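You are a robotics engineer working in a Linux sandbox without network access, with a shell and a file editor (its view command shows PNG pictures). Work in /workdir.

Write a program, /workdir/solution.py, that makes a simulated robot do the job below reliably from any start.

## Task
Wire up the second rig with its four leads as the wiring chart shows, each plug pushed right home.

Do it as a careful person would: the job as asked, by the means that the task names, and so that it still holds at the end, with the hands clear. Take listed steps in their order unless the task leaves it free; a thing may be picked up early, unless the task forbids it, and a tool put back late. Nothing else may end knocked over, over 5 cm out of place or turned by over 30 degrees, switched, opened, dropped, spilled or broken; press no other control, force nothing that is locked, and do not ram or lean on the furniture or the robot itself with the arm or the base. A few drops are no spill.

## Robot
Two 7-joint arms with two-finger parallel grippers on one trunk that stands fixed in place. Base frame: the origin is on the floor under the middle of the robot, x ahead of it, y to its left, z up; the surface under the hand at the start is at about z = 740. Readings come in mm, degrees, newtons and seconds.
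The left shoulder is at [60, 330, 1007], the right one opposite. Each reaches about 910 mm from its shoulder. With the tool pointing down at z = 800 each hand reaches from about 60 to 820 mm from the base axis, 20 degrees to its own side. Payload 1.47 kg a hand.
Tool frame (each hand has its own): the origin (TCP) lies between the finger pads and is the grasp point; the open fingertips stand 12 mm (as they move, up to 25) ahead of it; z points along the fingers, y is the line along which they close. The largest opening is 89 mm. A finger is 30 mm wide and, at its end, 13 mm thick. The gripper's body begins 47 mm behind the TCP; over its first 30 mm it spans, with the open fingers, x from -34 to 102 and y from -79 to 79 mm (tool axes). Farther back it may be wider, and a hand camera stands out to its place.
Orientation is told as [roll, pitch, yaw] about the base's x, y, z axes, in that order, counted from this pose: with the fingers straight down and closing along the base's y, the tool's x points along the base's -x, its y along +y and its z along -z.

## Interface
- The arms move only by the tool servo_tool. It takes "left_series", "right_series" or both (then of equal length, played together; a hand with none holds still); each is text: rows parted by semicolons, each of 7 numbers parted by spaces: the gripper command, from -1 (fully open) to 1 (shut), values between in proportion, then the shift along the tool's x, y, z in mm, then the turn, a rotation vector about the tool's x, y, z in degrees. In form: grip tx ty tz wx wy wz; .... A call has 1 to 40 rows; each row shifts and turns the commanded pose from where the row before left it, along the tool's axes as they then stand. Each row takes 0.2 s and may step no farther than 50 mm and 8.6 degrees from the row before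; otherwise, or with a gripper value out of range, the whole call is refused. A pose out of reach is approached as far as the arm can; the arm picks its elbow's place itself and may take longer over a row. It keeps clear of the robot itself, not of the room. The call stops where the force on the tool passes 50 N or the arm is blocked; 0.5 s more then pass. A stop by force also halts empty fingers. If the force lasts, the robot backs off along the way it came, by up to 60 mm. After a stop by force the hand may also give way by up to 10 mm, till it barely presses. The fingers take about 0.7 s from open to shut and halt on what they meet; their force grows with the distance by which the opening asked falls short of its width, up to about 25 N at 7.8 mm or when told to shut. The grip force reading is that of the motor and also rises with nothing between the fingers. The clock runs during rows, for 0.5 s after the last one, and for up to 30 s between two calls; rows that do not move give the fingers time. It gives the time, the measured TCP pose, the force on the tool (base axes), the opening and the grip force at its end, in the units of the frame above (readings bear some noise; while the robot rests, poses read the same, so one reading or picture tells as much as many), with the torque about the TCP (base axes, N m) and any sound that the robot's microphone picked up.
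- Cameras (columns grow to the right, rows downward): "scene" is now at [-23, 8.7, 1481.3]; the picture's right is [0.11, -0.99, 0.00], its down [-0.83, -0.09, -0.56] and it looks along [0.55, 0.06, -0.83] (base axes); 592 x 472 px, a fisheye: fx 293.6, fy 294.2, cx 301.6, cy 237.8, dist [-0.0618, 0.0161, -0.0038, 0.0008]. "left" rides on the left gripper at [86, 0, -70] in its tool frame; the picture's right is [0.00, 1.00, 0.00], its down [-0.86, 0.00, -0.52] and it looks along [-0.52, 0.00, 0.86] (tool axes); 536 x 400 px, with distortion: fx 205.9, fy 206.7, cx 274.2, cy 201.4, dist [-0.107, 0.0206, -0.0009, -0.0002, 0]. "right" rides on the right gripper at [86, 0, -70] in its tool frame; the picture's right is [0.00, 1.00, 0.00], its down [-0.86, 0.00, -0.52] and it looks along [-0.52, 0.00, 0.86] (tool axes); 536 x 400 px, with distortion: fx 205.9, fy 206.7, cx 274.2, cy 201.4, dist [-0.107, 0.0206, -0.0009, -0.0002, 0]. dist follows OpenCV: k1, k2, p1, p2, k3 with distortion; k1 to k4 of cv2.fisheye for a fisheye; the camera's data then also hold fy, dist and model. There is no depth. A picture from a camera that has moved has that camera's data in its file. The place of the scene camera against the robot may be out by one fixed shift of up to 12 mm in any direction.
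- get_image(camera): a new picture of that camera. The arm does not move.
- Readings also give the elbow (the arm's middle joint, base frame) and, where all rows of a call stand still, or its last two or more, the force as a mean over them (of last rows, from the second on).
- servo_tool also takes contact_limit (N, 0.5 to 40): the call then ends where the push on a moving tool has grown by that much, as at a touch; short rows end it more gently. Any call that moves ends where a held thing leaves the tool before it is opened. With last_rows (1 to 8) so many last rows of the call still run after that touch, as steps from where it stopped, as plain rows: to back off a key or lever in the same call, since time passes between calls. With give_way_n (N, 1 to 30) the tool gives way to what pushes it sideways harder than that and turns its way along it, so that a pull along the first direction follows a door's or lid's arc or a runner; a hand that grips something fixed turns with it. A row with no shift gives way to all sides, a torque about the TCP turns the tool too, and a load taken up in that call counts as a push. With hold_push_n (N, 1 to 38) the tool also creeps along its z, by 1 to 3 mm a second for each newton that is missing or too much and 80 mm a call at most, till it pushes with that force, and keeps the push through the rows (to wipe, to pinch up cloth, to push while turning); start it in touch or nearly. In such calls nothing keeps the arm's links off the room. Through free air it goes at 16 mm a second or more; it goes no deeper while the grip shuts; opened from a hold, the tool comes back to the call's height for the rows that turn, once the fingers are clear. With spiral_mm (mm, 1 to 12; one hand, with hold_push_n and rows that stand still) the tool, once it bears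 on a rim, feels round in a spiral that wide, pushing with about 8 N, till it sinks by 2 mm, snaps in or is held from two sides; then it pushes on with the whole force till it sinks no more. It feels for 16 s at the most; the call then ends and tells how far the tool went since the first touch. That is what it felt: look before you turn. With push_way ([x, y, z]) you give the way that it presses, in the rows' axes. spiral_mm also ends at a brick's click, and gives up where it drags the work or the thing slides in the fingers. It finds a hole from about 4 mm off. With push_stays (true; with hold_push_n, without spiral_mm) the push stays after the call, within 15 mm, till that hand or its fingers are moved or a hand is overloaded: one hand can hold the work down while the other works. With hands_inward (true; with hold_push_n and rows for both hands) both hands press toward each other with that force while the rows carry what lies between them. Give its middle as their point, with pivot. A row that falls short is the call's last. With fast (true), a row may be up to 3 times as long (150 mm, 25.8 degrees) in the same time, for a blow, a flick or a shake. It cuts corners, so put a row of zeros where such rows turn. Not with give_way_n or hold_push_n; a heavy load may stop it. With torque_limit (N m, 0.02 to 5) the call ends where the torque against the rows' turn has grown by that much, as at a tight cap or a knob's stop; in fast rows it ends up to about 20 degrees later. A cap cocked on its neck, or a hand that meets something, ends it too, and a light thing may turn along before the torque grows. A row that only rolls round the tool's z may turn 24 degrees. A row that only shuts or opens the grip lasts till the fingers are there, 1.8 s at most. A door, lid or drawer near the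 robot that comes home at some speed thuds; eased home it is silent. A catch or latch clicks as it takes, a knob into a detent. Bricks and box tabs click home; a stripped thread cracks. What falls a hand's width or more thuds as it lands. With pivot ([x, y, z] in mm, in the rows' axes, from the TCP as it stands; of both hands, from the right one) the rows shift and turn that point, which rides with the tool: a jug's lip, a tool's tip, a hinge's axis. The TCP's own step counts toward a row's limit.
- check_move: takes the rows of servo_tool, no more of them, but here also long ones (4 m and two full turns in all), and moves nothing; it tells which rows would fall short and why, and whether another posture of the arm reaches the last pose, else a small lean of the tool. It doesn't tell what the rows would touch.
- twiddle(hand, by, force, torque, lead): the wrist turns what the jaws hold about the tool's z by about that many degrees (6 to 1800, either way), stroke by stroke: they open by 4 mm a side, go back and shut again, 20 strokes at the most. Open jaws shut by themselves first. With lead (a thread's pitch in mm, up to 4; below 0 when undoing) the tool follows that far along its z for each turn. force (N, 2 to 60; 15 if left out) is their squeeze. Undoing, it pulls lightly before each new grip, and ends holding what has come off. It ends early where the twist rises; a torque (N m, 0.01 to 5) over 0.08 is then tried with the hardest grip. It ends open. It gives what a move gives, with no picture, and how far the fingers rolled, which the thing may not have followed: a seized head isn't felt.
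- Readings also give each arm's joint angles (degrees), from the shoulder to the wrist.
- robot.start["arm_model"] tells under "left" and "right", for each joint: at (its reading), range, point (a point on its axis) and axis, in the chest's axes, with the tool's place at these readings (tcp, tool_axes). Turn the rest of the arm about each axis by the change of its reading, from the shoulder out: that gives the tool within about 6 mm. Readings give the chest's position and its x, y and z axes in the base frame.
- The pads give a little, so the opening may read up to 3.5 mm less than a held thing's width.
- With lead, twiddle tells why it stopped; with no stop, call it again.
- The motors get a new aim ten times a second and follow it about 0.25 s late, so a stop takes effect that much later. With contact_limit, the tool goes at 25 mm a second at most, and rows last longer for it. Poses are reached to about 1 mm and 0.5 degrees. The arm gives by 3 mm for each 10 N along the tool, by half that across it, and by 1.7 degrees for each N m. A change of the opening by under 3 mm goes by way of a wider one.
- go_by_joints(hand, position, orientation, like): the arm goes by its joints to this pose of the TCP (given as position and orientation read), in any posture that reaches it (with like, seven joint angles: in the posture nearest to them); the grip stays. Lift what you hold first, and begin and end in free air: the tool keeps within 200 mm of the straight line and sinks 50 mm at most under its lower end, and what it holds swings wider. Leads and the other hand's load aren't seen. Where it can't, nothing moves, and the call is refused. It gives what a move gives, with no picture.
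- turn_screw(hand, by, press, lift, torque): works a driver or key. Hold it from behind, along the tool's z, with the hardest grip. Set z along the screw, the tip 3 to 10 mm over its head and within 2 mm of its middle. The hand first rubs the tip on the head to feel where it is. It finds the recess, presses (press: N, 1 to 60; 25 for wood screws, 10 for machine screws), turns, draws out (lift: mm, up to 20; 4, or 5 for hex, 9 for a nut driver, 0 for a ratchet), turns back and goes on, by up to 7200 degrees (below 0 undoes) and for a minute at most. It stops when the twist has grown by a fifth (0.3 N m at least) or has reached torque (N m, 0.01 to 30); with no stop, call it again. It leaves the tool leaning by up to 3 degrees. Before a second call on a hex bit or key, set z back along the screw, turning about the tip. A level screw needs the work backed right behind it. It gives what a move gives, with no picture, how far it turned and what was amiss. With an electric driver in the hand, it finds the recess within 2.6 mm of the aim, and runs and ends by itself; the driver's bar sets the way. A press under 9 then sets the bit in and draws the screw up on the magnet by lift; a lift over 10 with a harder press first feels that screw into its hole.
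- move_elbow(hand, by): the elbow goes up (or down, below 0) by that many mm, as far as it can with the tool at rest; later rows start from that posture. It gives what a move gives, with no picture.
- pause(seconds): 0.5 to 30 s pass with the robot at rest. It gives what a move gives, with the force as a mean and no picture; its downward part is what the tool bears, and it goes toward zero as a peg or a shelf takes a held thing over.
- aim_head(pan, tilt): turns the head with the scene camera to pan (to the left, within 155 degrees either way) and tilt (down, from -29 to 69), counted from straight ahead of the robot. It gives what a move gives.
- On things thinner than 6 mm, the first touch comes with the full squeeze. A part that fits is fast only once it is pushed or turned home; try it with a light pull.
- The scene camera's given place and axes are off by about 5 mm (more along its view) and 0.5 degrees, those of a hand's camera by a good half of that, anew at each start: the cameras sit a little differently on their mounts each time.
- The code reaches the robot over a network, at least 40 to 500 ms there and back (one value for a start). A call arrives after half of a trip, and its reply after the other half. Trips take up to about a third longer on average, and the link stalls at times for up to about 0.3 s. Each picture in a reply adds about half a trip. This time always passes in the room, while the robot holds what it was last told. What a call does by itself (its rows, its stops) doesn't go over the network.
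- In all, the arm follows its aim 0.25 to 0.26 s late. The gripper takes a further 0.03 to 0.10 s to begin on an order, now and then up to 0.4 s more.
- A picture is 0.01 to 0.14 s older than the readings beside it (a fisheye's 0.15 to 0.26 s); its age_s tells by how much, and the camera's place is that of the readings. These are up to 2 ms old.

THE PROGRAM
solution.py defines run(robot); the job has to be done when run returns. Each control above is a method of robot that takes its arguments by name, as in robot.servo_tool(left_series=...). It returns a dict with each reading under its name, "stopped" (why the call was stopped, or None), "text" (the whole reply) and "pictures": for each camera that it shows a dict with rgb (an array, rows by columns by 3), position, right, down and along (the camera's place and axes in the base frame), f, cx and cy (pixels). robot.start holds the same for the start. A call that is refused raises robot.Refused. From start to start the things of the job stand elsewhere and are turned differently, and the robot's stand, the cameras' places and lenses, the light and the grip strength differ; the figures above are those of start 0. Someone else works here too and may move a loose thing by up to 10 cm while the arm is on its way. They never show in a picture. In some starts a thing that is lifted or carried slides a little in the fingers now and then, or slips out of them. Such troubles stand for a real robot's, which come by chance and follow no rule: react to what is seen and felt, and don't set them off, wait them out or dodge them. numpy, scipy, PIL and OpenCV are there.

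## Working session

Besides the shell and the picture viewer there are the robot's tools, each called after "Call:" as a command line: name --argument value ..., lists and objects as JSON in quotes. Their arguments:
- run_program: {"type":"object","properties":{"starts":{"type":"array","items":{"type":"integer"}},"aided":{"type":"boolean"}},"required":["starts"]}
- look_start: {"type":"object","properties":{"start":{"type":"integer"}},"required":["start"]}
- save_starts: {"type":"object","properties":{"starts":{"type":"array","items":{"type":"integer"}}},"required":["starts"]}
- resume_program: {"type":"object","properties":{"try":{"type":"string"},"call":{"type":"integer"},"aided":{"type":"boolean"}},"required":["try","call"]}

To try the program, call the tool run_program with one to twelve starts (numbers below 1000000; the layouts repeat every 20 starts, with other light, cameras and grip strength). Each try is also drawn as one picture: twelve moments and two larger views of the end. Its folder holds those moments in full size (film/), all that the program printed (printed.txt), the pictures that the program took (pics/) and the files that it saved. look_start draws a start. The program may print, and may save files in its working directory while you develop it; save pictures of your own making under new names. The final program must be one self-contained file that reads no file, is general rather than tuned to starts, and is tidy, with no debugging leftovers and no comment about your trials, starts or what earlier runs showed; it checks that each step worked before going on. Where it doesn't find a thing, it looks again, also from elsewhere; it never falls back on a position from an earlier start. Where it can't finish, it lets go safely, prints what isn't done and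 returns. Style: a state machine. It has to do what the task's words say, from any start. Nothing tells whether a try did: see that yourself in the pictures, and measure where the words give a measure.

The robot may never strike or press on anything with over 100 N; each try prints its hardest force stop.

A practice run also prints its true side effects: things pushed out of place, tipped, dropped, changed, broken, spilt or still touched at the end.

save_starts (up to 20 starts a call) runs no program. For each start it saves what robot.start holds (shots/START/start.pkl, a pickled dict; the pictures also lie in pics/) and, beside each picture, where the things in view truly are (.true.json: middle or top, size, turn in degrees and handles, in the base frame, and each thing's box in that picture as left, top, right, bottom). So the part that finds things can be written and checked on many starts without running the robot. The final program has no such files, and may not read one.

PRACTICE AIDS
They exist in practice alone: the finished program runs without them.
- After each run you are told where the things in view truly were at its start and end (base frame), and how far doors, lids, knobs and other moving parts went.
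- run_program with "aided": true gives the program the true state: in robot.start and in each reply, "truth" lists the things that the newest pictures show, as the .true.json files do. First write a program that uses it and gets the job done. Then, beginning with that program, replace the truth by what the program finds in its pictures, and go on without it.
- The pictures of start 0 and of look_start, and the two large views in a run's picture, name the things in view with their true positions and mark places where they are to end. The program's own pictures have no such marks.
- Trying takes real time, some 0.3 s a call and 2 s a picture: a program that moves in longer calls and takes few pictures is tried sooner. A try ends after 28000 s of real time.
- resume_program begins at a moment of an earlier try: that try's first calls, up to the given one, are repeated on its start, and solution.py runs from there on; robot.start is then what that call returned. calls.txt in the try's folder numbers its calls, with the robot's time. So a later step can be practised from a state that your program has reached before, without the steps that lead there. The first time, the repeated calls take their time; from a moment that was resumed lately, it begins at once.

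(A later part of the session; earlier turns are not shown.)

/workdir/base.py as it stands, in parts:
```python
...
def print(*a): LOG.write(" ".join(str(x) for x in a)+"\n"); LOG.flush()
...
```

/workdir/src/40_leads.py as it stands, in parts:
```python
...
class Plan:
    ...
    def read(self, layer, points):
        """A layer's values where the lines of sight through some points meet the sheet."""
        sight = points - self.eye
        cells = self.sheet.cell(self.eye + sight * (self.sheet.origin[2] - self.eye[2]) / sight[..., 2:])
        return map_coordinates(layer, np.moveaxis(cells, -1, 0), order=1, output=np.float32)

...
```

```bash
        return View(picture, *self.pose(hand), self.opening(hand), self.seats[hand])

    def set_opening(self, hand, opening):
        """Sets the opening that the next rows ask for; 0 squeezes."""
        self.grip[hand] = float(np.interp(opening, [0, 10.7, 17.8, 30.7, 44.9, 89], [1, 0.75, 0.6, 0.3, 0, -1]))

    def series(self, hand, rows):
        return {f"{hand}_series": ";".join(" ".join(f"{v:.3f}" for v in (self.grip[hand], *row)) for row in rows)}

    def play(self, rows, **options):
        """Plays each hand's rows, the shorter list filled up with still ones; tells why it was stopped."""
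        count = max(map(len, rows.values()))
        for first in range(0, count, 40):
            series = {}
            for hand, steps in rows.items():
                series.update(self.series(hand, (list(steps) + [STILL] * count)[first:min(first + 40, count)]))
            reply = self.listen(self.robot.servo_tool(**series, **options))
            self.reading.update(reply)
            if reply["stopped"]:
                self.aim.update({hand: self.pose(hand) for hand in rows})
                return reply["stopped"]
        return None

    def work_fingers(self, hand, opening):
        self.set_opening(hand, opening)
        self.play({hand: [STILL] * 3})

    def rows_to(self, hand, poses, speed, turn_speed=35):
        """Rows that lead through the poses, each leg eased in and out."""
        (position, tool), rows = self.aim[hand], []
        for goal, goal_tool in poses:
            shift, turn = goal - position, Rotation.from_matrix(tool.T @ goal_tool).as_rotvec(degrees=True)
            count = int(max(np.linalg.norm(shift) / speed, np.linalg.norm(turn) / turn_speed) / 0.2 * 1.3) + 1
            weights = np.minimum(np.minimum(np.arange(count), np.arange(count)[::-1]) + 0.7, max(count / 5, 0.7))
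            for share in weights / weights.sum():
                rows.append(np.concatenate([share * shift @ tool, share * turn]))
                tool = tool @ Rotation.from_rotvec(share * turn, degrees=True).as_matrix()
            position = goal
        return rows

    def move(self, paths, speed=200):
        """Takes each hand through its list of (position, tool) poses; a hand that falls short is a setback."""
        stopped = self.play({hand: self.rows_to(hand, poses, speed) + [STILL] for hand, poses in paths.items()})
        if stopped:
            raise Setback(f"a move was stopped: {stopped}")
        short = []
        for hand, poses in paths.items():
            (goal, goal_tool), (position, tool) = poses[-1], self.pose(hand)
            slant = Rotation.from_matrix(goal_tool.T @ tool).as_rotvec(degrees=True)
            if np.linalg.norm(position - goal) > 8 or np.linalg.norm(slant) > 4:
                self.aim[hand] = position, tool
                short.append(hand)
            else:
                # Where the hand comes to rest tells, with some scatter, where it is really aimed.
                halfway = Rotation.from_rotvec(slant / 2, degrees=True).as_matrix()
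                self.aim[hand] = (goal + position) / 2, goal_tool @ halfway
        if short:
            raise Setback(f"the {short[0]} hand fell short of its pose")

    def go(self, hand, position, tool, speed=200):
        self.move({hand: [(position, tool)]}, speed)

    def settle(self, hand, position, tool, tolerance):
        """Goes to a pose, and again until the hand is within a tolerance given along each tool axis."""
        for _ in range(5):
            self.go(hand, position, tool, 60)
            if (np.abs((self.pose(hand)[0] - position) @ tool) <= tolerance).all():
                break

    def feel(self, hand, shift, limit):
        """Shifts a hand slowly until the push on it has grown by the limit; tells whether it touched."""
        position, tool = self.aim[hand]
        count = int(np.linalg.norm(shift) / 3) + 1
        rows = [np.concatenate([shift @ tool / count, np.zeros(3)])] * count
        self.aim[hand] = position + shift, tool
        return self.play({hand: rows + [STILL]}, contact_limit=limit) is not None

    def push(self, hand, force, **options):
        """Pushes the way a held plug points, and leaves the hand aimed at where it got to."""
        self.play({hand: [STILL] * 8}, hold_push_n=force, push_way=[-1, 0, 0], **options)
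        self.aim[hand] = self.pose(hand)

    def reaches(self, hand, poses):
        (position, tool), rows = self.aim[hand], []
        for goal, goal_tool in poses:
            turn = Rotation.from_matrix(tool.T @ goal_tool).as_rotvec(degrees=True)
            rows.append(np.concatenate([(goal - position) @ tool, turn]))
            position, tool = goal, goal_tool
        return "short" not in self.robot.check_move(**self.series(hand, rows))["text"]


E
cat > src/70_job.py <<'E'
# ----------------------------------------------------------------------------------------- the job

COLOURS = {socket: colour for colour, sockets in CHART.items() for socket in sockets}

# Where the left hand looks from; the right hand mirrors it.
# For the rig: x, y, z and pitch.
SEARCH_POSES = [(470, 180, 1020, -15), (400, 260, 1080, -15), (360, 130, 1060, -5)]
# For the sockets: the place along the front that is looked at, yaw, pitch, roll and distance.
SURVEY_POSES = [(150, 0, -30, 0, 200), (50, 0, -25, 22, 185), (150, 32, -25, 0, 175),
                (150, 0, -5, 0, 190), (150, -32, -25, 0, 175), (215, 0, -25, -22, 185)]
# For the table: before the front, along it and over the table.
TABLE_POSES = [(125, 145, 230), (215, 230, 200), (90, 250, 170), (200, 125, 170), (80, 125, 160)]
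REST_POSE = (200, 370, 230)
CAMERA = np.array([86.0, 0, -70])
TRAVEL_HEIGHT = 105


class Job:
    """The state machine: each state is a method that does one step and returns the next state."""

    def __init__(self, robot):
        self.arms, self.rig = Arms(robot), None
        self.seated, self.doubtful, self.misses = set(), set(), Counter()
        self.plans, self.vantages, self.rounds = [], 0, 0
        self.move = self.held = self.held_height = None

    def run(self):
        state = self.locate
        while state:
            try:
                state = state()
            except Setback as setback:
                print(f"Setback: {setback}.")
                state = self.recover

    # Finding the rig

    def locate(self):
        """Looks for the row of boxes, from other places too if it does not show."""
        views = []
        for x, y, z, pitch in SEARCH_POSES:
            self.arms.move({hand: [(np.array([x, side * y, z], float), attitude(0, pitch))]
                            for hand, side in HANDS.items()})
            views += [self.arms.look(hand) for hand in HANDS]
            self.rig = find_rig(views[-2:]) or find_rig(views)
            if self.rig:
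                return self.survey
        raise Setback("the rig was not found")

    def survey(self):
        """Measures the sockets and the cameras' seats from several sides with each hand."""
        views = []
        for hand, side in HANDS.items():
            self.rest_other(hand)
            for along, yaw, pitch, roll, distance in SURVEY_POSES:
                tool = attitude(self.rig.yaw + side * yaw, pitch, side * roll)
                to_target = CAMERA + distance * np.array([-0.48, 0, 0.88])
                self.arms.go(hand, self.rig.place(0, side * along, SOCKET_HEIGHT) - tool @ to_target, tool)
                views.append((hand, self.arms.look(hand)))
                if len(views) == 1:
                    self.rig, _ = measure_rig(self.rig, views, dict(self.arms.seats), 20)
        for slack in (8, 3):
            self.rig, support = measure_rig(self.rig, views, self.arms.seats, slack)
        if min(support[socket] for socket in COLOURS) < 2:
            self.rig = None
            raise Setback("not every socket was seen")
        self.rest("right")
        return self.inspect

    # Deciding

    def inspect(self):
        """Maps the table afresh, and checks that the plugs put in so far are still in."""
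        self.rounds += 1
        self.plans, self.vantages, self.move = [], 0, None
        self.look_at_table()
        if self.arms.heard("pop"):
            self.doubtful |= self.seated
            self.seated.clear()
        for socket in self.seated | self.doubtful:
            if not self.occupied(socket) and not self.occupied(socket, look_closer=True):
                self.seated.discard(socket)
                self.doubtful.discard(socket)
        if len(self.seated) == len(COLOURS) or self.rounds > MOST_ROUNDS:
            return self.finish
        return self.regrip if self.doubtful else self.choose

    def choose(self):
        """Picks the next move; its plug is looked at closely before it is gripped."""
        for move in Planner(self.rig, self.plans, self.loose_plugs(), self.misses).moves():
            if self.arms.reaches(move.hand, self.route(move)):
                self.move = move
                return self.grip if nearest(self.plans, move.plug).distance(move.plug) < 205 else self.peer
        if self.vantages == len(TABLE_POSES):
            self.rounds += 10
            return self.inspect
        self.look_at_table()
        return self.choose

    def peer(self):
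        """Looks at the chosen plug from close by."""
        move = self.move
        self.plans.append(self.close_up(move.hand, move.plug.centre, move.tool_yaw))
        seen = self.plans[-1].fit(move.plug, [0])
        if len(self.plans) > 24 or (seen.score < LEAST_MATCH and move.plug.score > 0.7):
            raise Setback(f"the {move.plug.colour} plug is not where it was seen")
        return self.choose

    # Handling a plug

    def grip(self):
        """Lowers the fingers about the plug or its cable, and shuts them."""
        arms, move = self.arms, self.move
        hand, grip, tool = move.hand, move.grip, attitude(move.tool_yaw)
        position = self.grip_position(move)
        arms.set_opening(hand, grip.opening)
        self.travel(hand, position + 36 * UP, move.tool_yaw)
        arms.settle(hand, position + 34 * UP, tool, (1, 0.8, 1.5))
        if arms.feel(hand, -32 * UP, 4) and arms.pose(hand)[0][2] > position[2] + 3.5:
            raise Setback("the fingers came down on something")
        arms.settle(hand, position, tool, (1.5, 1.5, 0.6))
        arms.work_fingers(hand, 0)
        self.held = replace(move.plug, centre=move.plug.centre * [1, 1, 0] + (self.rig.table + move.plug.shape.height / 2) * UP)
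        self.held_height = arms.pose(hand)[0][2]
        if move.spot:
            if arms.opening(hand) < 0.8:
                raise Setback(f"the fingers missed the {move.plug.colour} lead")
            return self.shift
        self.check_width()
        self.held = self.sight_held(self.held)
        return self.carry

    def shift(self):
        """Moves the plug to its clear spot, low over the table, and lets go."""
        arms, move = self.arms, self.move
        position, tool = self.spot_pose(move)
        arms.move({move.hand: self.shift_path(move)}, 80)
        arms.go(move.hand, position + 2 * UP, tool, 40)
        self.let_go(move.hand)
        self.misses[move.socket] += 1
        return self.inspect

    def carry(self):
        """Brings the plug before its socket, over the other leads, and checks that it has not slid."""
        arms, move = self.arms, self.move
        position, tool = arms.pose(move.hand)
        self.in_hand = (self.held.centre - position) @ tool
        arms.move({move.hand: self.carry_path(move)}, 100)
        self.check_width()
        position, tool = arms.pose(move.hand)
        expected = Plug(move.plug.colour, position + tool @ self.in_hand, arms.yaw(move.hand))
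        if np.linalg.norm(self.sight_held(expected).centre - expected.centre) > 2.5:
            raise Setback(f"the {move.plug.colour} plug slid in the fingers")
        return self.insert

    def insert(self):
        """Leads the tip into the socket, feeling for the hole if it meets the rim."""
        arms, rig, hand, shape = self.arms, self.rig, self.move.hand, self.move.plug.shape
        arms.settle(hand, self.home() - (shape.tip + 5) * rig.inward, attitude(rig.yaw), (1.5, 0.4, 0.5))
        arms.heard("snap")
        arms.feel(hand, (shape.tip + 7) * rig.inward, 4)
        if self.gap() > shape.tip / 2:
            arms.push(hand, PUSH - 4, spiral_mm=5)
        if self.gap() > shape.tip / 2:
            raise Setback(f"the plug did not enter {self.move.socket}")
        return self.press

    def press(self):
        """Pushes the plug home; it is fast if it snaps in or else stands a light pull."""
        arms, hand, socket = self.arms, self.move.hand, self.move.socket
        arms.push(hand, PUSH)
        fast = arms.heard("snap") or self.stands_pull(hand)
        (self.seated if fast else self.doubtful).add(socket)
        self.misses[socket] += not fast
        self.let_go(hand)
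        return self.inspect

    def regrip(self):
        """Takes hold of a plug that is in its socket but may not be home."""
        arms, rig, socket = self.arms, self.rig, min(self.doubtful)
        shape = SHAPES[COLOURS[socket]]
        plug = Plug(COLOURS[socket], rig.sockets[socket] - shape.length / 2 * rig.inward, rig.yaw)
        hand = min(HANDS, key=lambda hand: stretch(hand, plug.centre))
        grip = Grip(plug.point(shape.length / 2 - GRIP_BEHIND_FRONT - 9), rig.yaw, shape.width, 0)
        self.move = Move(hand, plug, socket, grip, rig.yaw, 0)
        position = grip.centre + (fingertip(grip.opening) - 7) * UP
        arms.set_opening(hand, grip.opening)
        self.travel(hand, position + 20 * UP, rig.yaw)
        arms.settle(hand, position + 18 * UP, attitude(rig.yaw), (1, 0.6, 1.5))
        if arms.feel(hand, -18 * UP, 3):
            raise Setback("the fingers came down on something")
        arms.work_fingers(hand, 0)
        self.doubtful.remove(socket)
        self.check_width()
        arms.heard("snap")
        return self.press

    def recover(self):
        """Puts down whatever is held, gets the hands clear and starts over."""
        self.rounds += 1
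        if self.move:
            self.misses[self.move.socket] += 1
        try:
            if self.held:
                self.put_down(self.move.hand)
            elif self.move:
                self.let_go(self.move.hand)
        except Setback as setback:
            print(f"Setback: {setback}.")
            self.arms.work_fingers(self.move.hand, 35)
        self.move = self.held = None
        if self.rounds > (MOST_ROUNDS if self.rig else 3):
            return self.finish
        return self.inspect if self.rig else self.locate

    def finish(self):
        """Takes the hands away and tells what is not done."""
        for hand in HANDS if self.rig else ():
            with suppress(Setback):
                self.rest(hand)
        missing = [f"{colour} lead in {socket}" for socket, colour in COLOURS.items() if socket not in self.seated]
        print(f"Not done: {', '.join(missing)}." if missing else "All four leads are plugged in.")

    # Looking

    def look_at_table(self):
        """Adds both hands' views from the next vantage."""
        before, along, height = TABLE_POSES[self.vantages]
        self.vantages += 1
        for hand in HANDS:
            self.arms.set_opening(hand, 89)
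        self.arms.move({hand: self.path(hand, self.rig.place(before, side * along, height), self.rig.yaw)
                        for hand, side in HANDS.items()})
        self.plans += [Plan(self.arms.look(hand), self.rig) for hand in HANDS]

    def close_up(self, hand, place, yaw):
        self.travel(hand, self.close_up_position(place, yaw), yaw)
        return Plan(self.arms.look(hand), self.rig, reach=200)

    def close_up_position(self, place, yaw):
        return place * [1, 1, 0] + 25 * heading(yaw)[0] + (self.rig.table + TRAVEL_HEIGHT) * UP

    def occupied(self, socket, look_closer=False):
        """Whether a plug of the right colour stands out of a socket."""
        plug = Plug(COLOURS[socket], self.rig.sockets[socket] - 25 * self.rig.inward, self.rig.yaw)
        if look_closer:
            hand = min(HANDS, key=lambda hand: stretch(hand, plug.centre))
            self.plans.append(self.close_up(hand, plug.centre - 20 * self.rig.inward, self.rig.yaw))
        plan = nearest(self.plans, plug)
        return plan.read(plan.inks[plug.colour], plug.point(np.arange(-12, 5))).mean() > 0.5

    def loose_plugs(self):
        """The plugs on the table, by socket; a lead's left plug is for its left socket."""
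        pairs = {}
        for colour, sockets in CHART.items():
            taken = [self.rig.sockets[socket] for socket in sockets if socket in self.seated]
            free = [socket for socket in sockets if socket not in self.seated]
            plugs = [plug for plug in find_plugs(self.plans, colour)
                     if not any(self.hides(plug, place) for place in taken)] if free else []
            plugs = sorted(plugs[:len(free)], key=lambda plug: -self.rig.along(plug.centre))
            if len(plugs) == len(free) or self.vantages > 1:
                pairs.update(zip(free, plugs))
        return pairs

    def hides(self, plug, socket):
        """Whether what seems to be a plug on the table is the plug in a socket, or its cable."""
        eye = nearest(self.plans, plug).eye
        raised = eye + (plug.centre - eye) * (socket[2] - eye[2]) / (plug.centre[2] - eye[2])
        return self.rig.before(raised) < 55 and abs((raised - socket) @ self.rig.left) < 9

    def sight_held(self, expected):
        """The plug between the fingers, as the hand's camera sees it."""
        hand = self.move.hand
        plan = Plan(self.arms.look(hand), self.rig, expected.centre[2] - self.rig.table, reach=120)
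        position, tool = self.arms.pose(hand)
        centre = expected.centre - ((expected.centre - position) @ tool[:, 1]) * tool[:, 1]
        plug = plan.fit(Plug(expected.colour, centre, self.arms.yaw(hand)), [0])
        if plug.score < LEAST_MATCH:
            raise Setback(f"the {plug.colour} plug does not sit right in the fingers")
        return Plug(plug.colour, plug.centre - ((plug.centre - position) @ tool[:, 1]) * tool[:, 1], plug.yaw, plug.score)

    # Feeling

    def check_width(self):
        plug = self.move.plug
        if abs(self.arms.opening(self.move.hand) - plug.shape.width) > 2:
            raise Setback(f"the fingers do not hold the {plug.colour} plug by its sides")

    def home(self):
        """Where the TCP is when the plug in the hand is home."""
        front = self.rig.sockets[self.move.socket] - self.move.plug.shape.length / 2 * self.rig.inward
        return front - attitude(self.rig.yaw) @ self.in_hand

    def gap(self):
        return (self.home() - self.arms.pose(self.move.hand)[0]) @ self.rig.inward

    def stands_pull(self, hand):
        start = self.arms.pose(hand)[0]
        self.arms.feel(hand, -2.5 * self.rig.inward, 20)
        fast = self.arms.force(hand) @ self.rig.inward > 3
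        self.arms.push(hand, PUSH)
        return fast or self.arms.heard("snap")

    # Moving

    def path(self, hand, position, yaw):
        """The way to a pose with the fingers down: up, across and down again."""
        start, tool = self.arms.aim[hand]
        level = self.rig.table + TRAVEL_HEIGHT
        first, last = (place + max(level - place[2], 0) * UP for place in (start, position))
        halfway = attitude((self.arms.yaw(hand) + yaw) / 2)
        turning = [((first + last) / 2, halfway)] if abs(self.arms.yaw(hand) - yaw) > 120 else []
        return [(first, tool), *turning, (last, attitude(yaw)), (position, attitude(yaw))]

    def travel(self, hand, position, yaw):
        self.rest_other(hand)
        self.arms.move({hand: self.path(hand, position, yaw)})

    def rest(self, hand):
        before, along, height = REST_POSE
        place = self.rig.place(before, HANDS[hand] * along, height)
        if np.linalg.norm(self.arms.pose(hand)[0] - place) > 20:
            self.arms.move({hand: self.path(hand, place, self.rig.yaw)})

    def rest_other(self, hand):
        self.rest(next(other for other in HANDS if other != hand))

    def grip_position(self, move):
        clearance = 1 if move.grip.width == CABLE_WIDTH else 2.5
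        return move.grip.centre * [1, 1, 0] + (self.rig.table + clearance + fingertip(move.grip.width)) * UP

    def lift_path(self, move, height):
        """Up from the grip, and back from the boxes far enough to turn."""
        lifted, tool = self.grip_position(move) + height * UP, attitude(move.tool_yaw)
        return [(lifted, tool), (lifted - max(65 - self.rig.before(lifted), 0) * self.rig.inward, tool)]

    def carry_path(self, move):
        path = self.lift_path(move, 42)
        staging = self.rig.sockets[move.socket] * [1, 1, 0] - 75 * self.rig.inward + path[0][0][2] * UP
        return path + [(staging, attitude(self.rig.yaw))]

    def spot_pose(self, move):
        turn = wrap(move.spot.yaw - move.plug.yaw)
        offset = Rotation.from_euler("z", turn, degrees=True).apply(self.grip_position(move) - move.plug.centre)
        return move.spot.centre + offset, attitude(move.tool_yaw + turn)

    def shift_path(self, move):
        position, tool = self.spot_pose(move)
        return self.lift_path(move, 14) + [(position + 14 * UP, tool)]

    def route(self, move):
        """All the poses that a move leads through."""
        route = self.path(move.hand, self.close_up_position(move.plug.centre, move.tool_yaw), move.tool_yaw)
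        route.append((self.grip_position(move), attitude(move.tool_yaw)))
        if move.spot:
            return route + self.shift_path(move)
        return route + self.carry_path(move) + [(self.rig.sockets[move.socket] + 22 * UP, attitude(self.rig.yaw))]

    def put_down(self, hand):
        position, tool = self.arms.aim[hand]
        if position[2] > self.held_height + 5:
            position = position - max(90 - self.rig.before(position), 0) * self.rig.inward
            self.arms.go(hand, position, tool, 60)
            self.arms.feel(hand, (self.held_height + 1 - position[2]) * UP, 3)
        self.let_go(hand)

    def let_go(self, hand):
        """Opens the fingers a little and draws them up and away from the boxes."""
        self.arms.work_fingers(hand, max(self.arms.opening(hand) + 10, self.move.grip.opening))
        self.held = None
        position, tool = self.arms.aim[hand]
        raised = position * [1, 1, 0] + (self.rig.table + TRAVEL_HEIGHT) * UP
        self.arms.go(hand, raised - 6 * self.rig.inward, tool, 100)


def run(robot):
    Job(robot).run()
E
sed -i 's/^from dataclasses/from contextlib import suppress\nfrom dataclasses/' src/10_head.py
cat > src/90_dev.py <<'E'


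# ---- development logging
import pickle, time, json, traceback
_log=open('log.txt','w'); _views=[]; _truth={}
def note(*a): print(*a,file=_log,flush=True)
def _f(v,n=1): return '['+' '.join(f'{x:.{n}f}' for x in np.ravel(v))+']'
def _pl(p): return f'{p.colour}{_f(p.centre[:2],0)}{p.yaw:.0f}°s{p.score:.2f}'
class Spy:
    def __init__(s,robot): s.r=robot; s.start=robot.start; s.n=0; s.pics=0; s.clock=0
    def __getattr__(s,name):
        def call(**k):
            rep=getattr(s.r,name)(**k); s.n+=1; s.clock=rep.get('clock',s.clock)
            if name=='servo_tool':
                hs=[h for h in HANDS if h+'_series' in k]
                extra=[l for l in rep['text'].splitlines() if not l.split(':')[0].replace('left_','').replace('right_','') in ('clock','position','orientation','contact_force','wrist_torque','gripper_width','grip_force','joint angles','elbow','chest position','chest axes','head pan, tilt')]
                note(f"    #{s.n} t{s.clock:.0f}",*[f"{h[0]} {_f(rep[h+'_position'])} {_f(rep[h+'_orientation'])} F{_f(rep[h+'_contact_force'])} w{rep[h+'_gripper_width']} g{rep[h+'_grip_force']}" for h in hs],{a:b for a,b in k.items() if 'series' not in a} or '',' | '.join(extra)[:300])
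            elif name=='check_move':
                if 'short' in rep['text']: note(f"    #{s.n} check",rep['text'][:160].replace('\n',' '))
            elif name=='get_image':
                s.pics+=1; s.truth=rep.get('truth')
                note(f"    #{s.n} pic {len(_views)} {k['camera']}",*([f"{t['name'][0]}{_f(t['centre'],0)}{t['yaw']+90:.0f}/{t['tilt']}" for t in s.truth if 'plug' in t['name']] if s.truth else []))
            return rep
        return call
def _wrap(cls,name,after=None):
    f=getattr(cls,name)
    def g(self,*a,**k):
        if after is None: note(name.upper())
        r=f(self,*a,**k)
        if after: after(self,r,*a,**k)
        return r
    g.__name__=name; setattr(cls,name,g)
for _n in 'locate survey inspect choose peer grip shift carry insert press regrip recover finish'.split(): _wrap(Job,_n)
def _keep(arms,v,hand):
    p=dict(v.picture); p['rgb']=cv2.imencode('.png',np.asarray(p['rgb']))[1]
    _views.append((hand,p,v.tcp,v.tool,v.opening,getattr(arms.robot,'truth',None),arms.robot.n))
_wrap(Arms,'look',_keep)
_wrap(Job,'loose_plugs',lambda j,r: note('  loose',*[f'{s}:{_pl(p)}' for s,p in r.items()]))
_wrap(Job,'sight_held',lambda j,r,e: note('  held',_pl(r),'in hand',_f((r.centre-j.arms.pose(j.move.hand)[0])@j.arms.pose(j.move.hand)[1]),'expected',_f((e.centre-j.arms.pose(j.move.hand)[0])@j.arms.pose(j.move.hand)[1])))
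_wrap(Job,'gap',lambda j,r: note(f'  gap {r:.1f} off',_f(j.arms.pose(j.move.hand)[0]-j.home())))
_wrap(Job,'occupied',lambda j,r,s,**k: r or note('  not occupied',s,k))
_wrap(Job,'route',lambda j,r,m: note(f'  try {m.hand} {m.socket} {_pl(m.plug)} grip{_f(m.grip.centre[:2],0)} w{m.grip.width} c{m.grip.cost:.2f} tool{m.tool_yaw:.0f} cost{m.cost:.2f}',_pl(m.spot) if m.spot else ''))
_Setback_init=Setback.__init__
def _si(self,m): note('  SETBACK',m); _Setback_init(self,m)
Setback.__init__=_si
def run(robot):
    spy=Spy(robot); job=Job(spy)
    try: job.run()
    except Exception: note(traceback.format_exc()); raise
    finally:
        note('END rounds',job.rounds,'clock',spy.clock,'calls',spy.n,'seated',len(job.seated))
        pickle.dump(dict(views=_views,seats=job.arms.seats,rig=job.rig and (job.rig.middle,job.rig.yaw,job.rig.sockets)),open('data.pkl','wb'))
E
cat src/*.py > solution.py; python3 -c "import solution"; rm -f log.txt
cat > t7.py <<'E'
from tl import *
cal=pickle.load(open('cal008.pkl','rb'))
for s in (0,11,14,25):
    data=pickle.load(open(f'runs/008_start{s}/data.pkl','rb'))
    m,yaw,seats=cal[s]; rig=Rig(m,yaw)
    V=[View(p,t,R,o,seats[h]) for h,p,t,R,o in data][14:]
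    j=Job.__new__(Job); j.rig=rig; j.plans=[Plan(v,rig) for v in V]; j.seated=set(); j.vantages=1
    t0=time.time(); pairs=j.loose_plugs(); t1=time.time(); P=Planner(rig,j.plans,pairs,Counter()); t2=time.time(); M=list(P.moves()); print(s,t1-t0,t2-t1,time.time()-t2)
    print('  ',[(m.hand[0],m.socket,round(m.grip.cost,2),round(m.cost,2)) for m in M if not m.spot])
E
python3 t7.py
```

```text
0 1.7855727672576904 2.4707517623901367 1.5093584060668945
   [('l', 'supply OUT', 0.0, np.float64(1.59)), ('r', 'supply OUT', 0.0, np.float64(1.88)), ('r', 'camera OUT', 0.0, np.float64(2.4)), ('l', 'camera OUT', 0.0, np.float64(2.65)), ('r', 'computer KEYS', 0.0, np.float64(3.7)), ('l', 'computer ARM', 0.0, np.float64(3.7)), ('l', 'computer KEYS', 0.0, np.float64(3.76)), ('r', 'computer ARM', 0.0, np.float64(3.8)), ('r', 'computer CAM', 0.0, np.float64(5.9)), ('l', 'computer CAM', 0.0, np.float64(5.97)), ('r', 'keypad OUT', 0.32, np.float64(6.3)), ('l', 'keypad OUT', 0.32, np.float64(6.47)), ('l', 'driver POWER', 0.17, np.float64(6.9)), ('r', 'driver POWER', 0.17, np.float64(7.12)), ('l', 'driver DATA', 0.0, np.float64(7.26)), ('r', 'driver DATA', 0.0, np.float64(7.44))]
11 1.8316192626953125 2.155773878097534 1.383068323135376
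   [('l', 'supply OUT', 0.0, np.float64(1.81)), ('r', 'computer CAM', 0.0, np.float64(2.01)), ('r', 'supply OUT', 0.0, np.float64(2.06)), ('l', 'computer CAM', 0.0, np.float64(2.13)), ('r', 'computer KEYS', 0.0, np.float64(2.44)), ('l', 'computer KEYS', 0.0, np.float64(2.56)), ('l', 'computer ARM', 0.0, np.float64(3.55)), ('r', 'computer ARM', 0.0, np.float64(3.6)), ('r', 'camera OUT', 0.0, np.float64(3.68)), ('l', 'camera OUT', 0.0, np.float64(3.97)), ('r', 'keypad OUT', 0.0, np.float64(5.53)), ('l', 'keypad OUT', 0.0, np.float64(5.74)), ('l', 'driver POWER', 0.0, np.float64(6.73)), ('r', 'driver POWER', 0.0, np.float64(6.9)), ('l', 'driver DATA', 0.0, np.float64(7.09)), ('r', 'driver DATA', 0.0, np.float64(7.22))]
14 1.3523313999176025 1.8995394706726074 1.587524175643921
   [('r', 'camera OUT', 0.0, np.float64(1.15)), ('l', 'camera OUT', 0.0, np.float64(1.38)), ('r', 'keypad OUT', 0.0, np.float64(1.98)), ('l', 'keypad OUT', 0.0, np.float64(2.13)), ('l', 'driver DATA', 0.0, np.float64(3.9)), ('l', 'computer ARM', 0.0, np.float64(3.92)), ('r', 'computer ARM', 0.0, np.float64(4.0)), ('r', 'computer KEYS', 0.0, np.float64(4.02)), ('l', 'computer KEYS', 0.0, np.float64(4.04)), ('r', 'driver DATA', 0.0, np.float64(4.06)), ('r', 'computer CAM', 0.0, np.float64(6.71)), ('l', 'computer CAM', 0.0, np.float64(6.78)), ('l', 'driver POWER', 0.49, np.float64(6.85)), ('r', 'driver POWER', 0.49, np.float64(7.06))]
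25 2.143998622894287 2.1770122051239014 1.2146711349487305
   [('l', 'computer ARM', 0.0, np.float64(1.42)), ('r', 'computer ARM', 0.0, np.float64(1.45)), ('r', 'camera OUT', 0.0, np.float64(1.84)), ('l', 'camera OUT', 0.0, np.float64(2.11)), ('r', 'keypad OUT', 0.0, np.float64(3.21)), ('l', 'keypad OUT', 0.0, np.float64(3.4)), ('r', 'computer CAM', 0.0, np.float64(4.79)), ('l', 'computer CAM', 0.0, np.float64(4.9)), ('l', 'driver DATA', 0.0, np.float64(5.93)), ('r', 'driver DATA', 0.0, np.float64(6.03)), ('r', 'computer KEYS', 0.0, np.float64(6.05)), ('l', 'computer KEYS', 0.0, np.float64(6.13)), ('l', 'driver POWER', 0.83, np.float64(7.44)), ('r', 'driver POWER', 0.83, np.float64(7.6))]
```

Call:
run_program --starts '[0]' --aided true

```text
start 0: the program ran to its end; ended at 570 s after 299 calls; force stops 0; side effects: none; picture: runs/009_start0/film.png
truly, at the start (base frame, mm): red lead middle [373.0, 129.0, 743.0]; red plug middle [485.0, 136.0, 746.0], turned -102.0 degrees; red plug middle [473.0, 77.0, 746.0], turned -102.0 degrees; blue lead middle [382.0, 228.0, 742.0]; blue plug middle [494.0, 239.0, 745.0], turned -100.0 degrees; blue plug middle [483.0, 180.0, 745.0], turned -100.0 degrees; yellow lead middle [428.0, -238.0, 743.0]; yellow plug middle [505.0, -155.0, 746.0], turned -58.0 degrees; yellow plug middle [537.0, -206.0, 746.0], turned -58.0 degrees; white lead middle [350.0, -3.0, 742.0]; white plug middle [461.0, 11.0, 745.0], turned -98.0 degrees; white plug middle [452.0, -48.0, 745.0], turned -98.0 degrees; servo carton middle [365.0, 480.0, 750.0], turned -93.0 degrees; camera carton middle [445.0, 480.0, 748.0], turned -90.0 degrees; bearing carton middle [525.0, 480.0, 748.0], turned -86.0 degrees
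truly, at the end (base frame, mm): red lead middle [454.0, 248.0, 753.0]; red plug middle [559.0, 290.0, 766.0], turned -90.0 degrees; red plug middle [559.0, 211.0, 766.0], turned -90.0 degrees; blue lead middle [466.0, 158.0, 751.0]; blue plug middle [558.0, 155.0, 766.0], turned -90.0 degrees; blue plug middle [558.0, 81.0, 766.0], turned -91.0 degrees; yellow lead middle [455.0, -79.0, 751.0]; yellow plug middle [561.0, -15.0, 766.0], turned -90.0 degrees; yellow plug middle [561.0, -147.0, 766.0], turned -90.0 degrees; white lead middle [459.0, -151.0, 754.0]; white plug middle [558.0, -63.0, 766.0], turned -90.0 degrees; white plug middle [559.0, -238.0, 766.0], turned -90.0 degrees; servo carton middle [365.0, 480.0, 750.0], turned -93.0 degrees; camera carton middle [445.0, 480.0, 748.0], turned -90.0 degrees; thick disc middle [402.0, -482.0, 746.0], turned -30.0 degrees; bearing carton middle [525.0, 480.0, 748.0], turned -86.0 degrees
truly, parts that move: brown mailer right inner wall turns from 90 (shut) to 0 (open) degrees: -0 at the start, -0 to -0 on the way, -0 at the end
Setback: the left hand fell short of its pose.
All four leads are plugged in.
```

```bash
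cd /workdir; cat > lv.py <<'E'
import sys,re,glob
run=sys.argv[1]; mode=sys.argv[2] if len(sys.argv)>2 else 's'
for d in sorted(glob.glob(f'runs/{run}*')):
    L=open(d+'/log.txt').read().splitlines()
    print('==',d)
    if mode=='s':
        out=[];last=None
        for l in L:
            if l.startswith('  try'): last=l
            if l=='GRIP': out.append(last)
            if re.search('SETBACK|END|not occ|spiral|pop|thud|Traceback|Error',l): out.append(l[:230])
        print('\n'.join(out))
    else:
        a,b=int(sys.argv[2]),int(sys.argv[3]); n=0
        for l in L:
            m=re.match(r'\s+#(\d+)',l)
            if m: n=int(m.group(1))
            if a<=n<=b: print(l[:int(sys.argv[4]) if len(sys.argv)>4 else 260])
E
python3 lv.py 009; python3 lv.py 009 28 66
```

```text
== runs/009_start0
  try left supply OUT red[486 136]-12°s0.90 grip[481 137] w12 c0.26 tool-12 cost1.87 
  try right camera OUT white[452 -48]-8°s0.98 grip[446 -47] w17 c0.00 tool-8 cost2.39 
    #79 t152 r [553.4 -237.9 789.7] [0.3 2.2 0.1] F[0.1 0.5 -0.5] w16.9 g25.1 {'hold_push_n': 14, 'push_way': [-1, 0, 0], 'spiral_mm': 5} left_mean force: [0.01, -0.1, -0.02] | right_mean force: [-7.72, 0.11, 3.02] | right joints 
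  try right computer KEYS yellow[504 -155]32°s0.96 grip[500 -158] w12 c0.00 tool32 cost2.82 
  try left computer CAM white[469 6]64°s0.98 grip[466 0] w17 c0.00 tool64 cost0.65 
  SETBACK the left hand fell short of its pose
  try left computer ARM blue[485 181]-10°s0.92 grip[479 182] w17 c0.00 tool-10 cost3.07 
  try left driver DATA blue[497 240]1°s0.91 grip[491 240] w17 c0.00 tool1 cost0.57 
  try right keypad OUT yellow[547 -203]-29°s0.94 grip[536 -197] w12 c0.32 tool-29 cost0.86 
  try left driver POWER red[487 62]-48°s0.90 grip[496 52] w12 c0.24 tool-48 cost0.81 red[487 202]-0°s1.00
  try left driver POWER red[487 201]-4°s0.92 grip[404 220] w3.5 c0.80 tool-32 cost1.20 red[387 201]-0°s1.00
  try left driver POWER red[366 190]-56°s0.88 grip[366 190] w12 c0.00 tool124 cost0.47 red[366 190]-0°s1.00
  try left driver POWER red[373 187]-39°s0.90 grip[369 190] w12 c0.01 tool-39 cost0.54 
END rounds 13 clock 569.8 calls 299 seated 8
== runs/009_start0
    #28 t42 r [535.2 -222.5 842.3] [21.7 -25.2 0.5] F[-1.0 0.1 -0.4] w88.4 g0.0  right joints allow a turn about the tool's z of: [360.0, -40.0]
    #29 pic 13 right r[485 136 746]-12/90 r[473 77 746]-12/90 b[494 239 745]-10/90 b[483 180 745]-10/90 y[505 -155 746]32/90 y[537 -206 746]32/90 w[461 11 745]-8/90 w[452 -48 745]-8/90
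    #30 t49 r [369.5 -341.5 969.4] [0.2 0.2 -0.1] F[-0.6 -0.3 0.2] w88.4 g0.1  left_mean force: [0.38, 0.04, 0.03] | right_mean force: [-0.09, 0.17, -0.1] | right joints allow a turn about the tool's z of: [350.0, -70.0]
INSPECT
    #31 t52 l [446.8 173.8 969.3] [0.0 0.1 0.2] F[-0.1 -0.4 -0.1] w88.6 g0.0 r [448.9 -117.0 972.6] [0.2 0.2 -0.1] F[0.0 -0.4 0.6] w88.4 g0.1  left_mean force: [-0.14, -0.48, 0.17] | right_mean force: [0.22, 0.28, -0.06] | left joints allow a turn about the to
    #32 pic 14 left r[485 136 746]-12/90 r[473 77 746]-12/90 b[494 239 745]-10/90 b[483 180 745]-10/90 y[505 -155 746]32/90 y[537 -206 746]32/90 w[461 11 745]-8/90 w[452 -48 745]-8/90
    #33 pic 15 right r[485 136 746]-12/90 r[473 77 746]-12/90 b[494 239 745]-10/90 b[483 180 745]-10/90 y[505 -155 746]32/90 y[537 -206 746]32/90 w[461 11 745]-8/90 w[452 -48 745]-8/90
CHOOSE
  loose supply OUT:red[487 135]-12°s0.82 driver POWER:red[474 77]-12°s0.86 driver DATA:blue[496 239]-9°s0.85 computer ARM:blue[486 180]-9°s0.87 computer KEYS:yellow[505 -156]31°s0.93 keypad OUT:yellow[537 -207]30°s0.87 computer CAM:white[461 12]-7°s0.98 camera
  try left supply OUT red[487 135]-12°s0.82 grip[482 136] w12 c0.27 tool-12 cost1.84 
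PEER
    #35 t60 r [370.2 -342.2 969.7] [-0.1 0.0 -0.1] F[-0.5 -0.2 0.2] w88.4 g0.0  left_mean force: [0.12, -0.03, -0.07] | right_mean force: [-0.31, -0.38, 0.13] | right joints allow a turn about the tool's z of: [350.0, -70.0]
    #36 t63 l [511.5 127.6 846.8] [-0.2 0.0 -12.1] F[0.1 0.4 0.5] w88.6 g0.0  left_mean force: [0.19, -0.08, 0.11] | right_mean force: [-0.34, 0.09, -0.21] | left joints allow a turn about the tool's z of: [0.0, -360.0]
    #37 pic 16 left r[485 136 746]-12/90 r[473 77 746]-12/90 b[494 239 745]-10/90 b[483 180 745]-10/90 y[505 -155 746]32/90 y[537 -206 746]32/90 w[461 11 745]-8/90 w[452 -48 745]-8/90
CHOOSE
  loose supply OUT:red[486 136]-12°s0.90 driver POWER:red[474 77]-12°s0.92 driver DATA:blue[495 241]-7°s0.93 computer ARM:blue[485 181]-9°s0.92 computer KEYS:yellow[505 -156]31°s0.93 keypad OUT:yellow[537 -207]30°s0.87 computer CAM:white[461 11]-11°s0.84 camer
  try left supply OUT red[486 136]-12°s0.90 grip[481 137] w12 c0.26 tool-12 cost1.87 
GRIP
    #39 t71 l [479.8 136.6 801.0] [-0.2 0.0 -12.1] F[0.0 -0.3 0.1] w22.7 g0.0  left joints allow a turn about the tool's z of: [0.0, -360.0]
    #40 t72 l [481.2 136.5 801.5] [0.3 0.1 -12.2] F[0.3 -0.4 0.0] w22.7 g0.0  left joints allow a turn about the tool's z of: [0.0, -360.0]
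    #41 t76 l [479.7 138.0 770.2] [0.2 0.1 -12.1] F[-0.2 1.0 0.6] w22.7 g0.0 {'contact_limit': 4} left joints allow a turn about the tool's z of: [0.0, -360.0]
    #42 t77 l [479.7 138.2 769.1] [-0.2 0.0 -12.2] F[-0.1 -0.8 0.0] w22.7 g0.1  left joints allow a turn about the tool's z of: [0.0, -360.0]
    #43 t78 l [480.5 137.1 767.8] [-0.2 0.0 -12.2] F[0.4 -0.6 -0.2] w22.7 g0.0  left joints allow a turn about the tool's z of: [0.0, -360.0]
    #44 t79 l [480.5 137.3 768.0] [0.1 0.0 -12.1] F[1.1 0.7 0.4] w11.9 g24.9  left_mean force: [0.16, 0.08, 0.27] | right_mean force: [0.13, -0.04, 0.09] | left joints allow a turn about the tool's z of: [0.0, -360.0]
    #45 pic 17 left r[485 136 746]-12/90 r[473 77 746]-12/90 b[494 239 745]-10/90 b[483 180 745]-10/90 y[505 -155 746]32/90 y[537 -206 746]32/90 w[461 11 745]-8/90 w[452 -48 745]-8/90
  held red[491 135]-13°s0.77 in hand [-10.4 0.0 21.8] expected [-5.6 -0.3 21.8]
CARRY
    #46 t84 l [497.1 290.6 809.7] [0.1 0.0 0.0] F[-0.6 -1.1 -0.4] w11.9 g25.0  left joints allow a turn about the tool's z of: [0.0, -360.0]
    #47 pic 18 left r[502 291 788]0/90 r[473 79 746]-39/90 b[494 239 745]-10/90 b[483 180 745]-10/90 y[505 -155 746]32/90 y[537 -206 746]32/90 w[461 11 745]-8/90 w[452 -48 745]-8/90
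  held red[509 291]-0°s0.68 in hand [-12.0 -0.0 21.8] expected [-10.4 -0.0 21.8]
INSERT
    #48 t87 l [532.6 289.1 788.5] [0.7 -0.3 0.5] F[-0.3 0.1 0.3] w11.9 g25.1  left joints allow a turn about the tool's z of: [0.0, -360.0]
    #49 t88 l [532.6 289.1 788.6] [0.7 -0.3 0.4] F[0.1 -0.1 0.3] w11.9 g25.2  left joints allow a turn about the tool's z of: [0.0, -360.0]
    #50 t89 l [532.6 289.1 788.6] [0.7 -0.3 0.5] F[0.0 -0.3 -0.1] w11.9 g24.8  left joints allow a turn about the tool's z of: [0.0, -360.0]
    #51 t91 l [534.1 290.5 789.5] [0.7 0.2 -0.1] F[-0.5 0.2 0.4] w11.9 g24.6  left joints allow a turn about the tool's z of: [0.0, -360.0]
    #52 t92 l [534.1 289.3 788.6] [0.7 0.2 -0.1] F[0.2 -0.2 0.5] w11.9 g25.0  left joints allow a turn about the tool's z of: [0.0, -360.0]
    #53 t94 l [545.0 289.8 788.1] [0.7 0.1 0.4] F[0.7 -0.5 0.8] w11.9 g24.6 {'contact_limit': 4} left joints allow a turn about the tool's z of: [0.0, -360.0] | stopped in row 5 (left hand): the force on the tool changed by as much as was asked; the commanded 
  gap 2.8 off [-2.8 -0.6 -0.2]
  gap 2.8 off [-2.8 -0.6 -0.2]
PRESS
    #54 t97 l [555.3 289.8 787.3] [0.8 1.4 0.4] F[-18.1 1.0 8.1] w11.9 g24.9 {'hold_push_n': 18, 'push_way': [-1, 0, 0]} left_mean force: [-12.3, 0.32, 6.43] | right_mean force: [-0.17, 0.17, -0.1] | left joints allow a turn about the tool's z of: [0.0, -360.0
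    #55 t99 l [555.2 288.7 787.6] [0.9 0.5 0.4] F[0.5 0.8 -0.1] w22.7 g0.0  left_mean force: [-0.03, -0.05, 0.24] | right_mean force: [-0.15, -0.12, 0.05] | left joints allow a turn about the tool's z of: [0.0, -360.0]
    #56 t101 l [555.3 289.0 847.2] [0.9 0.5 0.4] F[0.1 -0.3 0.2] w22.7 g0.2  left joints allow a turn about the tool's z of: [0.0, -360.0]
INSPECT
    #57 t105 l [448.9 171.8 969.3] [0.2 -0.6 -0.1] F[-0.4 0.2 0.0] w88.4 g0.0 r [448.0 -116.2 969.7] [-0.2 0.0 -0.1] F[-0.3 0.4 -0.1] w88.4 g0.1  left_mean force: [-0.12, 0.05, 0.22] | right_mean force: [-0.02, 0.42, 0.1] | left joints allow a turn about the t
    #58 pic 19 left r[559 290 766]0/91 r[475 82 746]-50/90 b[494 239 745]-10/90 b[483 180 745]-10/90 y[505 -155 746]32/90 y[537 -206 746]32/90 w[461 11 745]-8/90 w[452 -48 745]-8/90
    #59 pic 20 right r[559 290 766]0/91 r[475 82 746]-50/90 b[494 239 745]-10/90 b[483 180 745]-10/90 y[505 -155 746]32/90 y[537 -206 746]32/90 w[461 11 745]-8/90 w[452 -48 745]-8/90
CHOOSE
  loose driver POWER:red[476 80]-51°s0.84 driver DATA:blue[495 240]-9°s0.86 computer ARM:blue[485 180]-10°s0.87 computer KEYS:yellow[504 -156]31°s0.93 keypad OUT:yellow[536 -207]31°s0.89 computer CAM:white[461 12]-7°s0.98 camera OUT:white[452 -48]-8°s0.99
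  try right camera OUT white[452 -48]-8°s0.99 grip[446 -47] w17 c0.00 tool-8 cost2.38 
PEER
    #61 t114 l [372.7 398.8 969.0] [-0.1 -0.3 -0.1] F[0.9 -0.3 -0.1] w88.4 g0.1  left_mean force: [-0.19, 0.33, 0.26] | right_mean force: [0.11, 0.36, 0.04] | left joints allow a turn about the tool's z of: [50.0, -360.0]
    #62 t116 r [478.5 -49.9 846.1] [-0.2 -0.2 -7.6] F[0.9 0.4 0.7] w88.4 g0.0  left_mean force: [0.13, 0.1, 0.26] | right_mean force: [0.46, -0.27, -0.01] | right joints allow a turn about the tool's z of: [360.0, -30.0]
    #63 pic 21 right r[559 290 766]0/91 r[475 82 746]-50/90 b[494 239 745]-10/90 b[483 180 745]-10/90 y[505 -155 746]32/90 y[537 -206 746]32/90 w[461 11 745]-8/90 w[452 -48 745]-8/90
CHOOSE
  loose driver POWER:red[474 83]-50°s0.88 driver DATA:blue[495 240]-9°s0.86 computer ARM:blue[485 180]-10°s0.87 computer KEYS:yellow[503 -157]32°s0.87 keypad OUT:yellow[536 -207]31°s0.89 computer CAM:white[461 12]-7°s0.97 camera OUT:white[452 -48]-8°s0.98
  try right camera OUT white[452 -48]-8°s0.98 grip[446 -47] w17 c0.00 tool-8 cost2.39 
GRIP
    #65 t123 r [446.7 -49.3 801.9] [0.1 0.0 -8.4] F[0.1 -0.6 -1.2] w28.4 g0.1  right joints allow a turn about the tool's z of: [350.0, -30.0]
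    #66 t125 r [445.1 -47.4 802.0] [0.2 0.0 -8.4] F[1.4 0.0 0.3] w28.4 g0.0  right joints allow a turn about the tool's z of: [350.0, -30.0]
```

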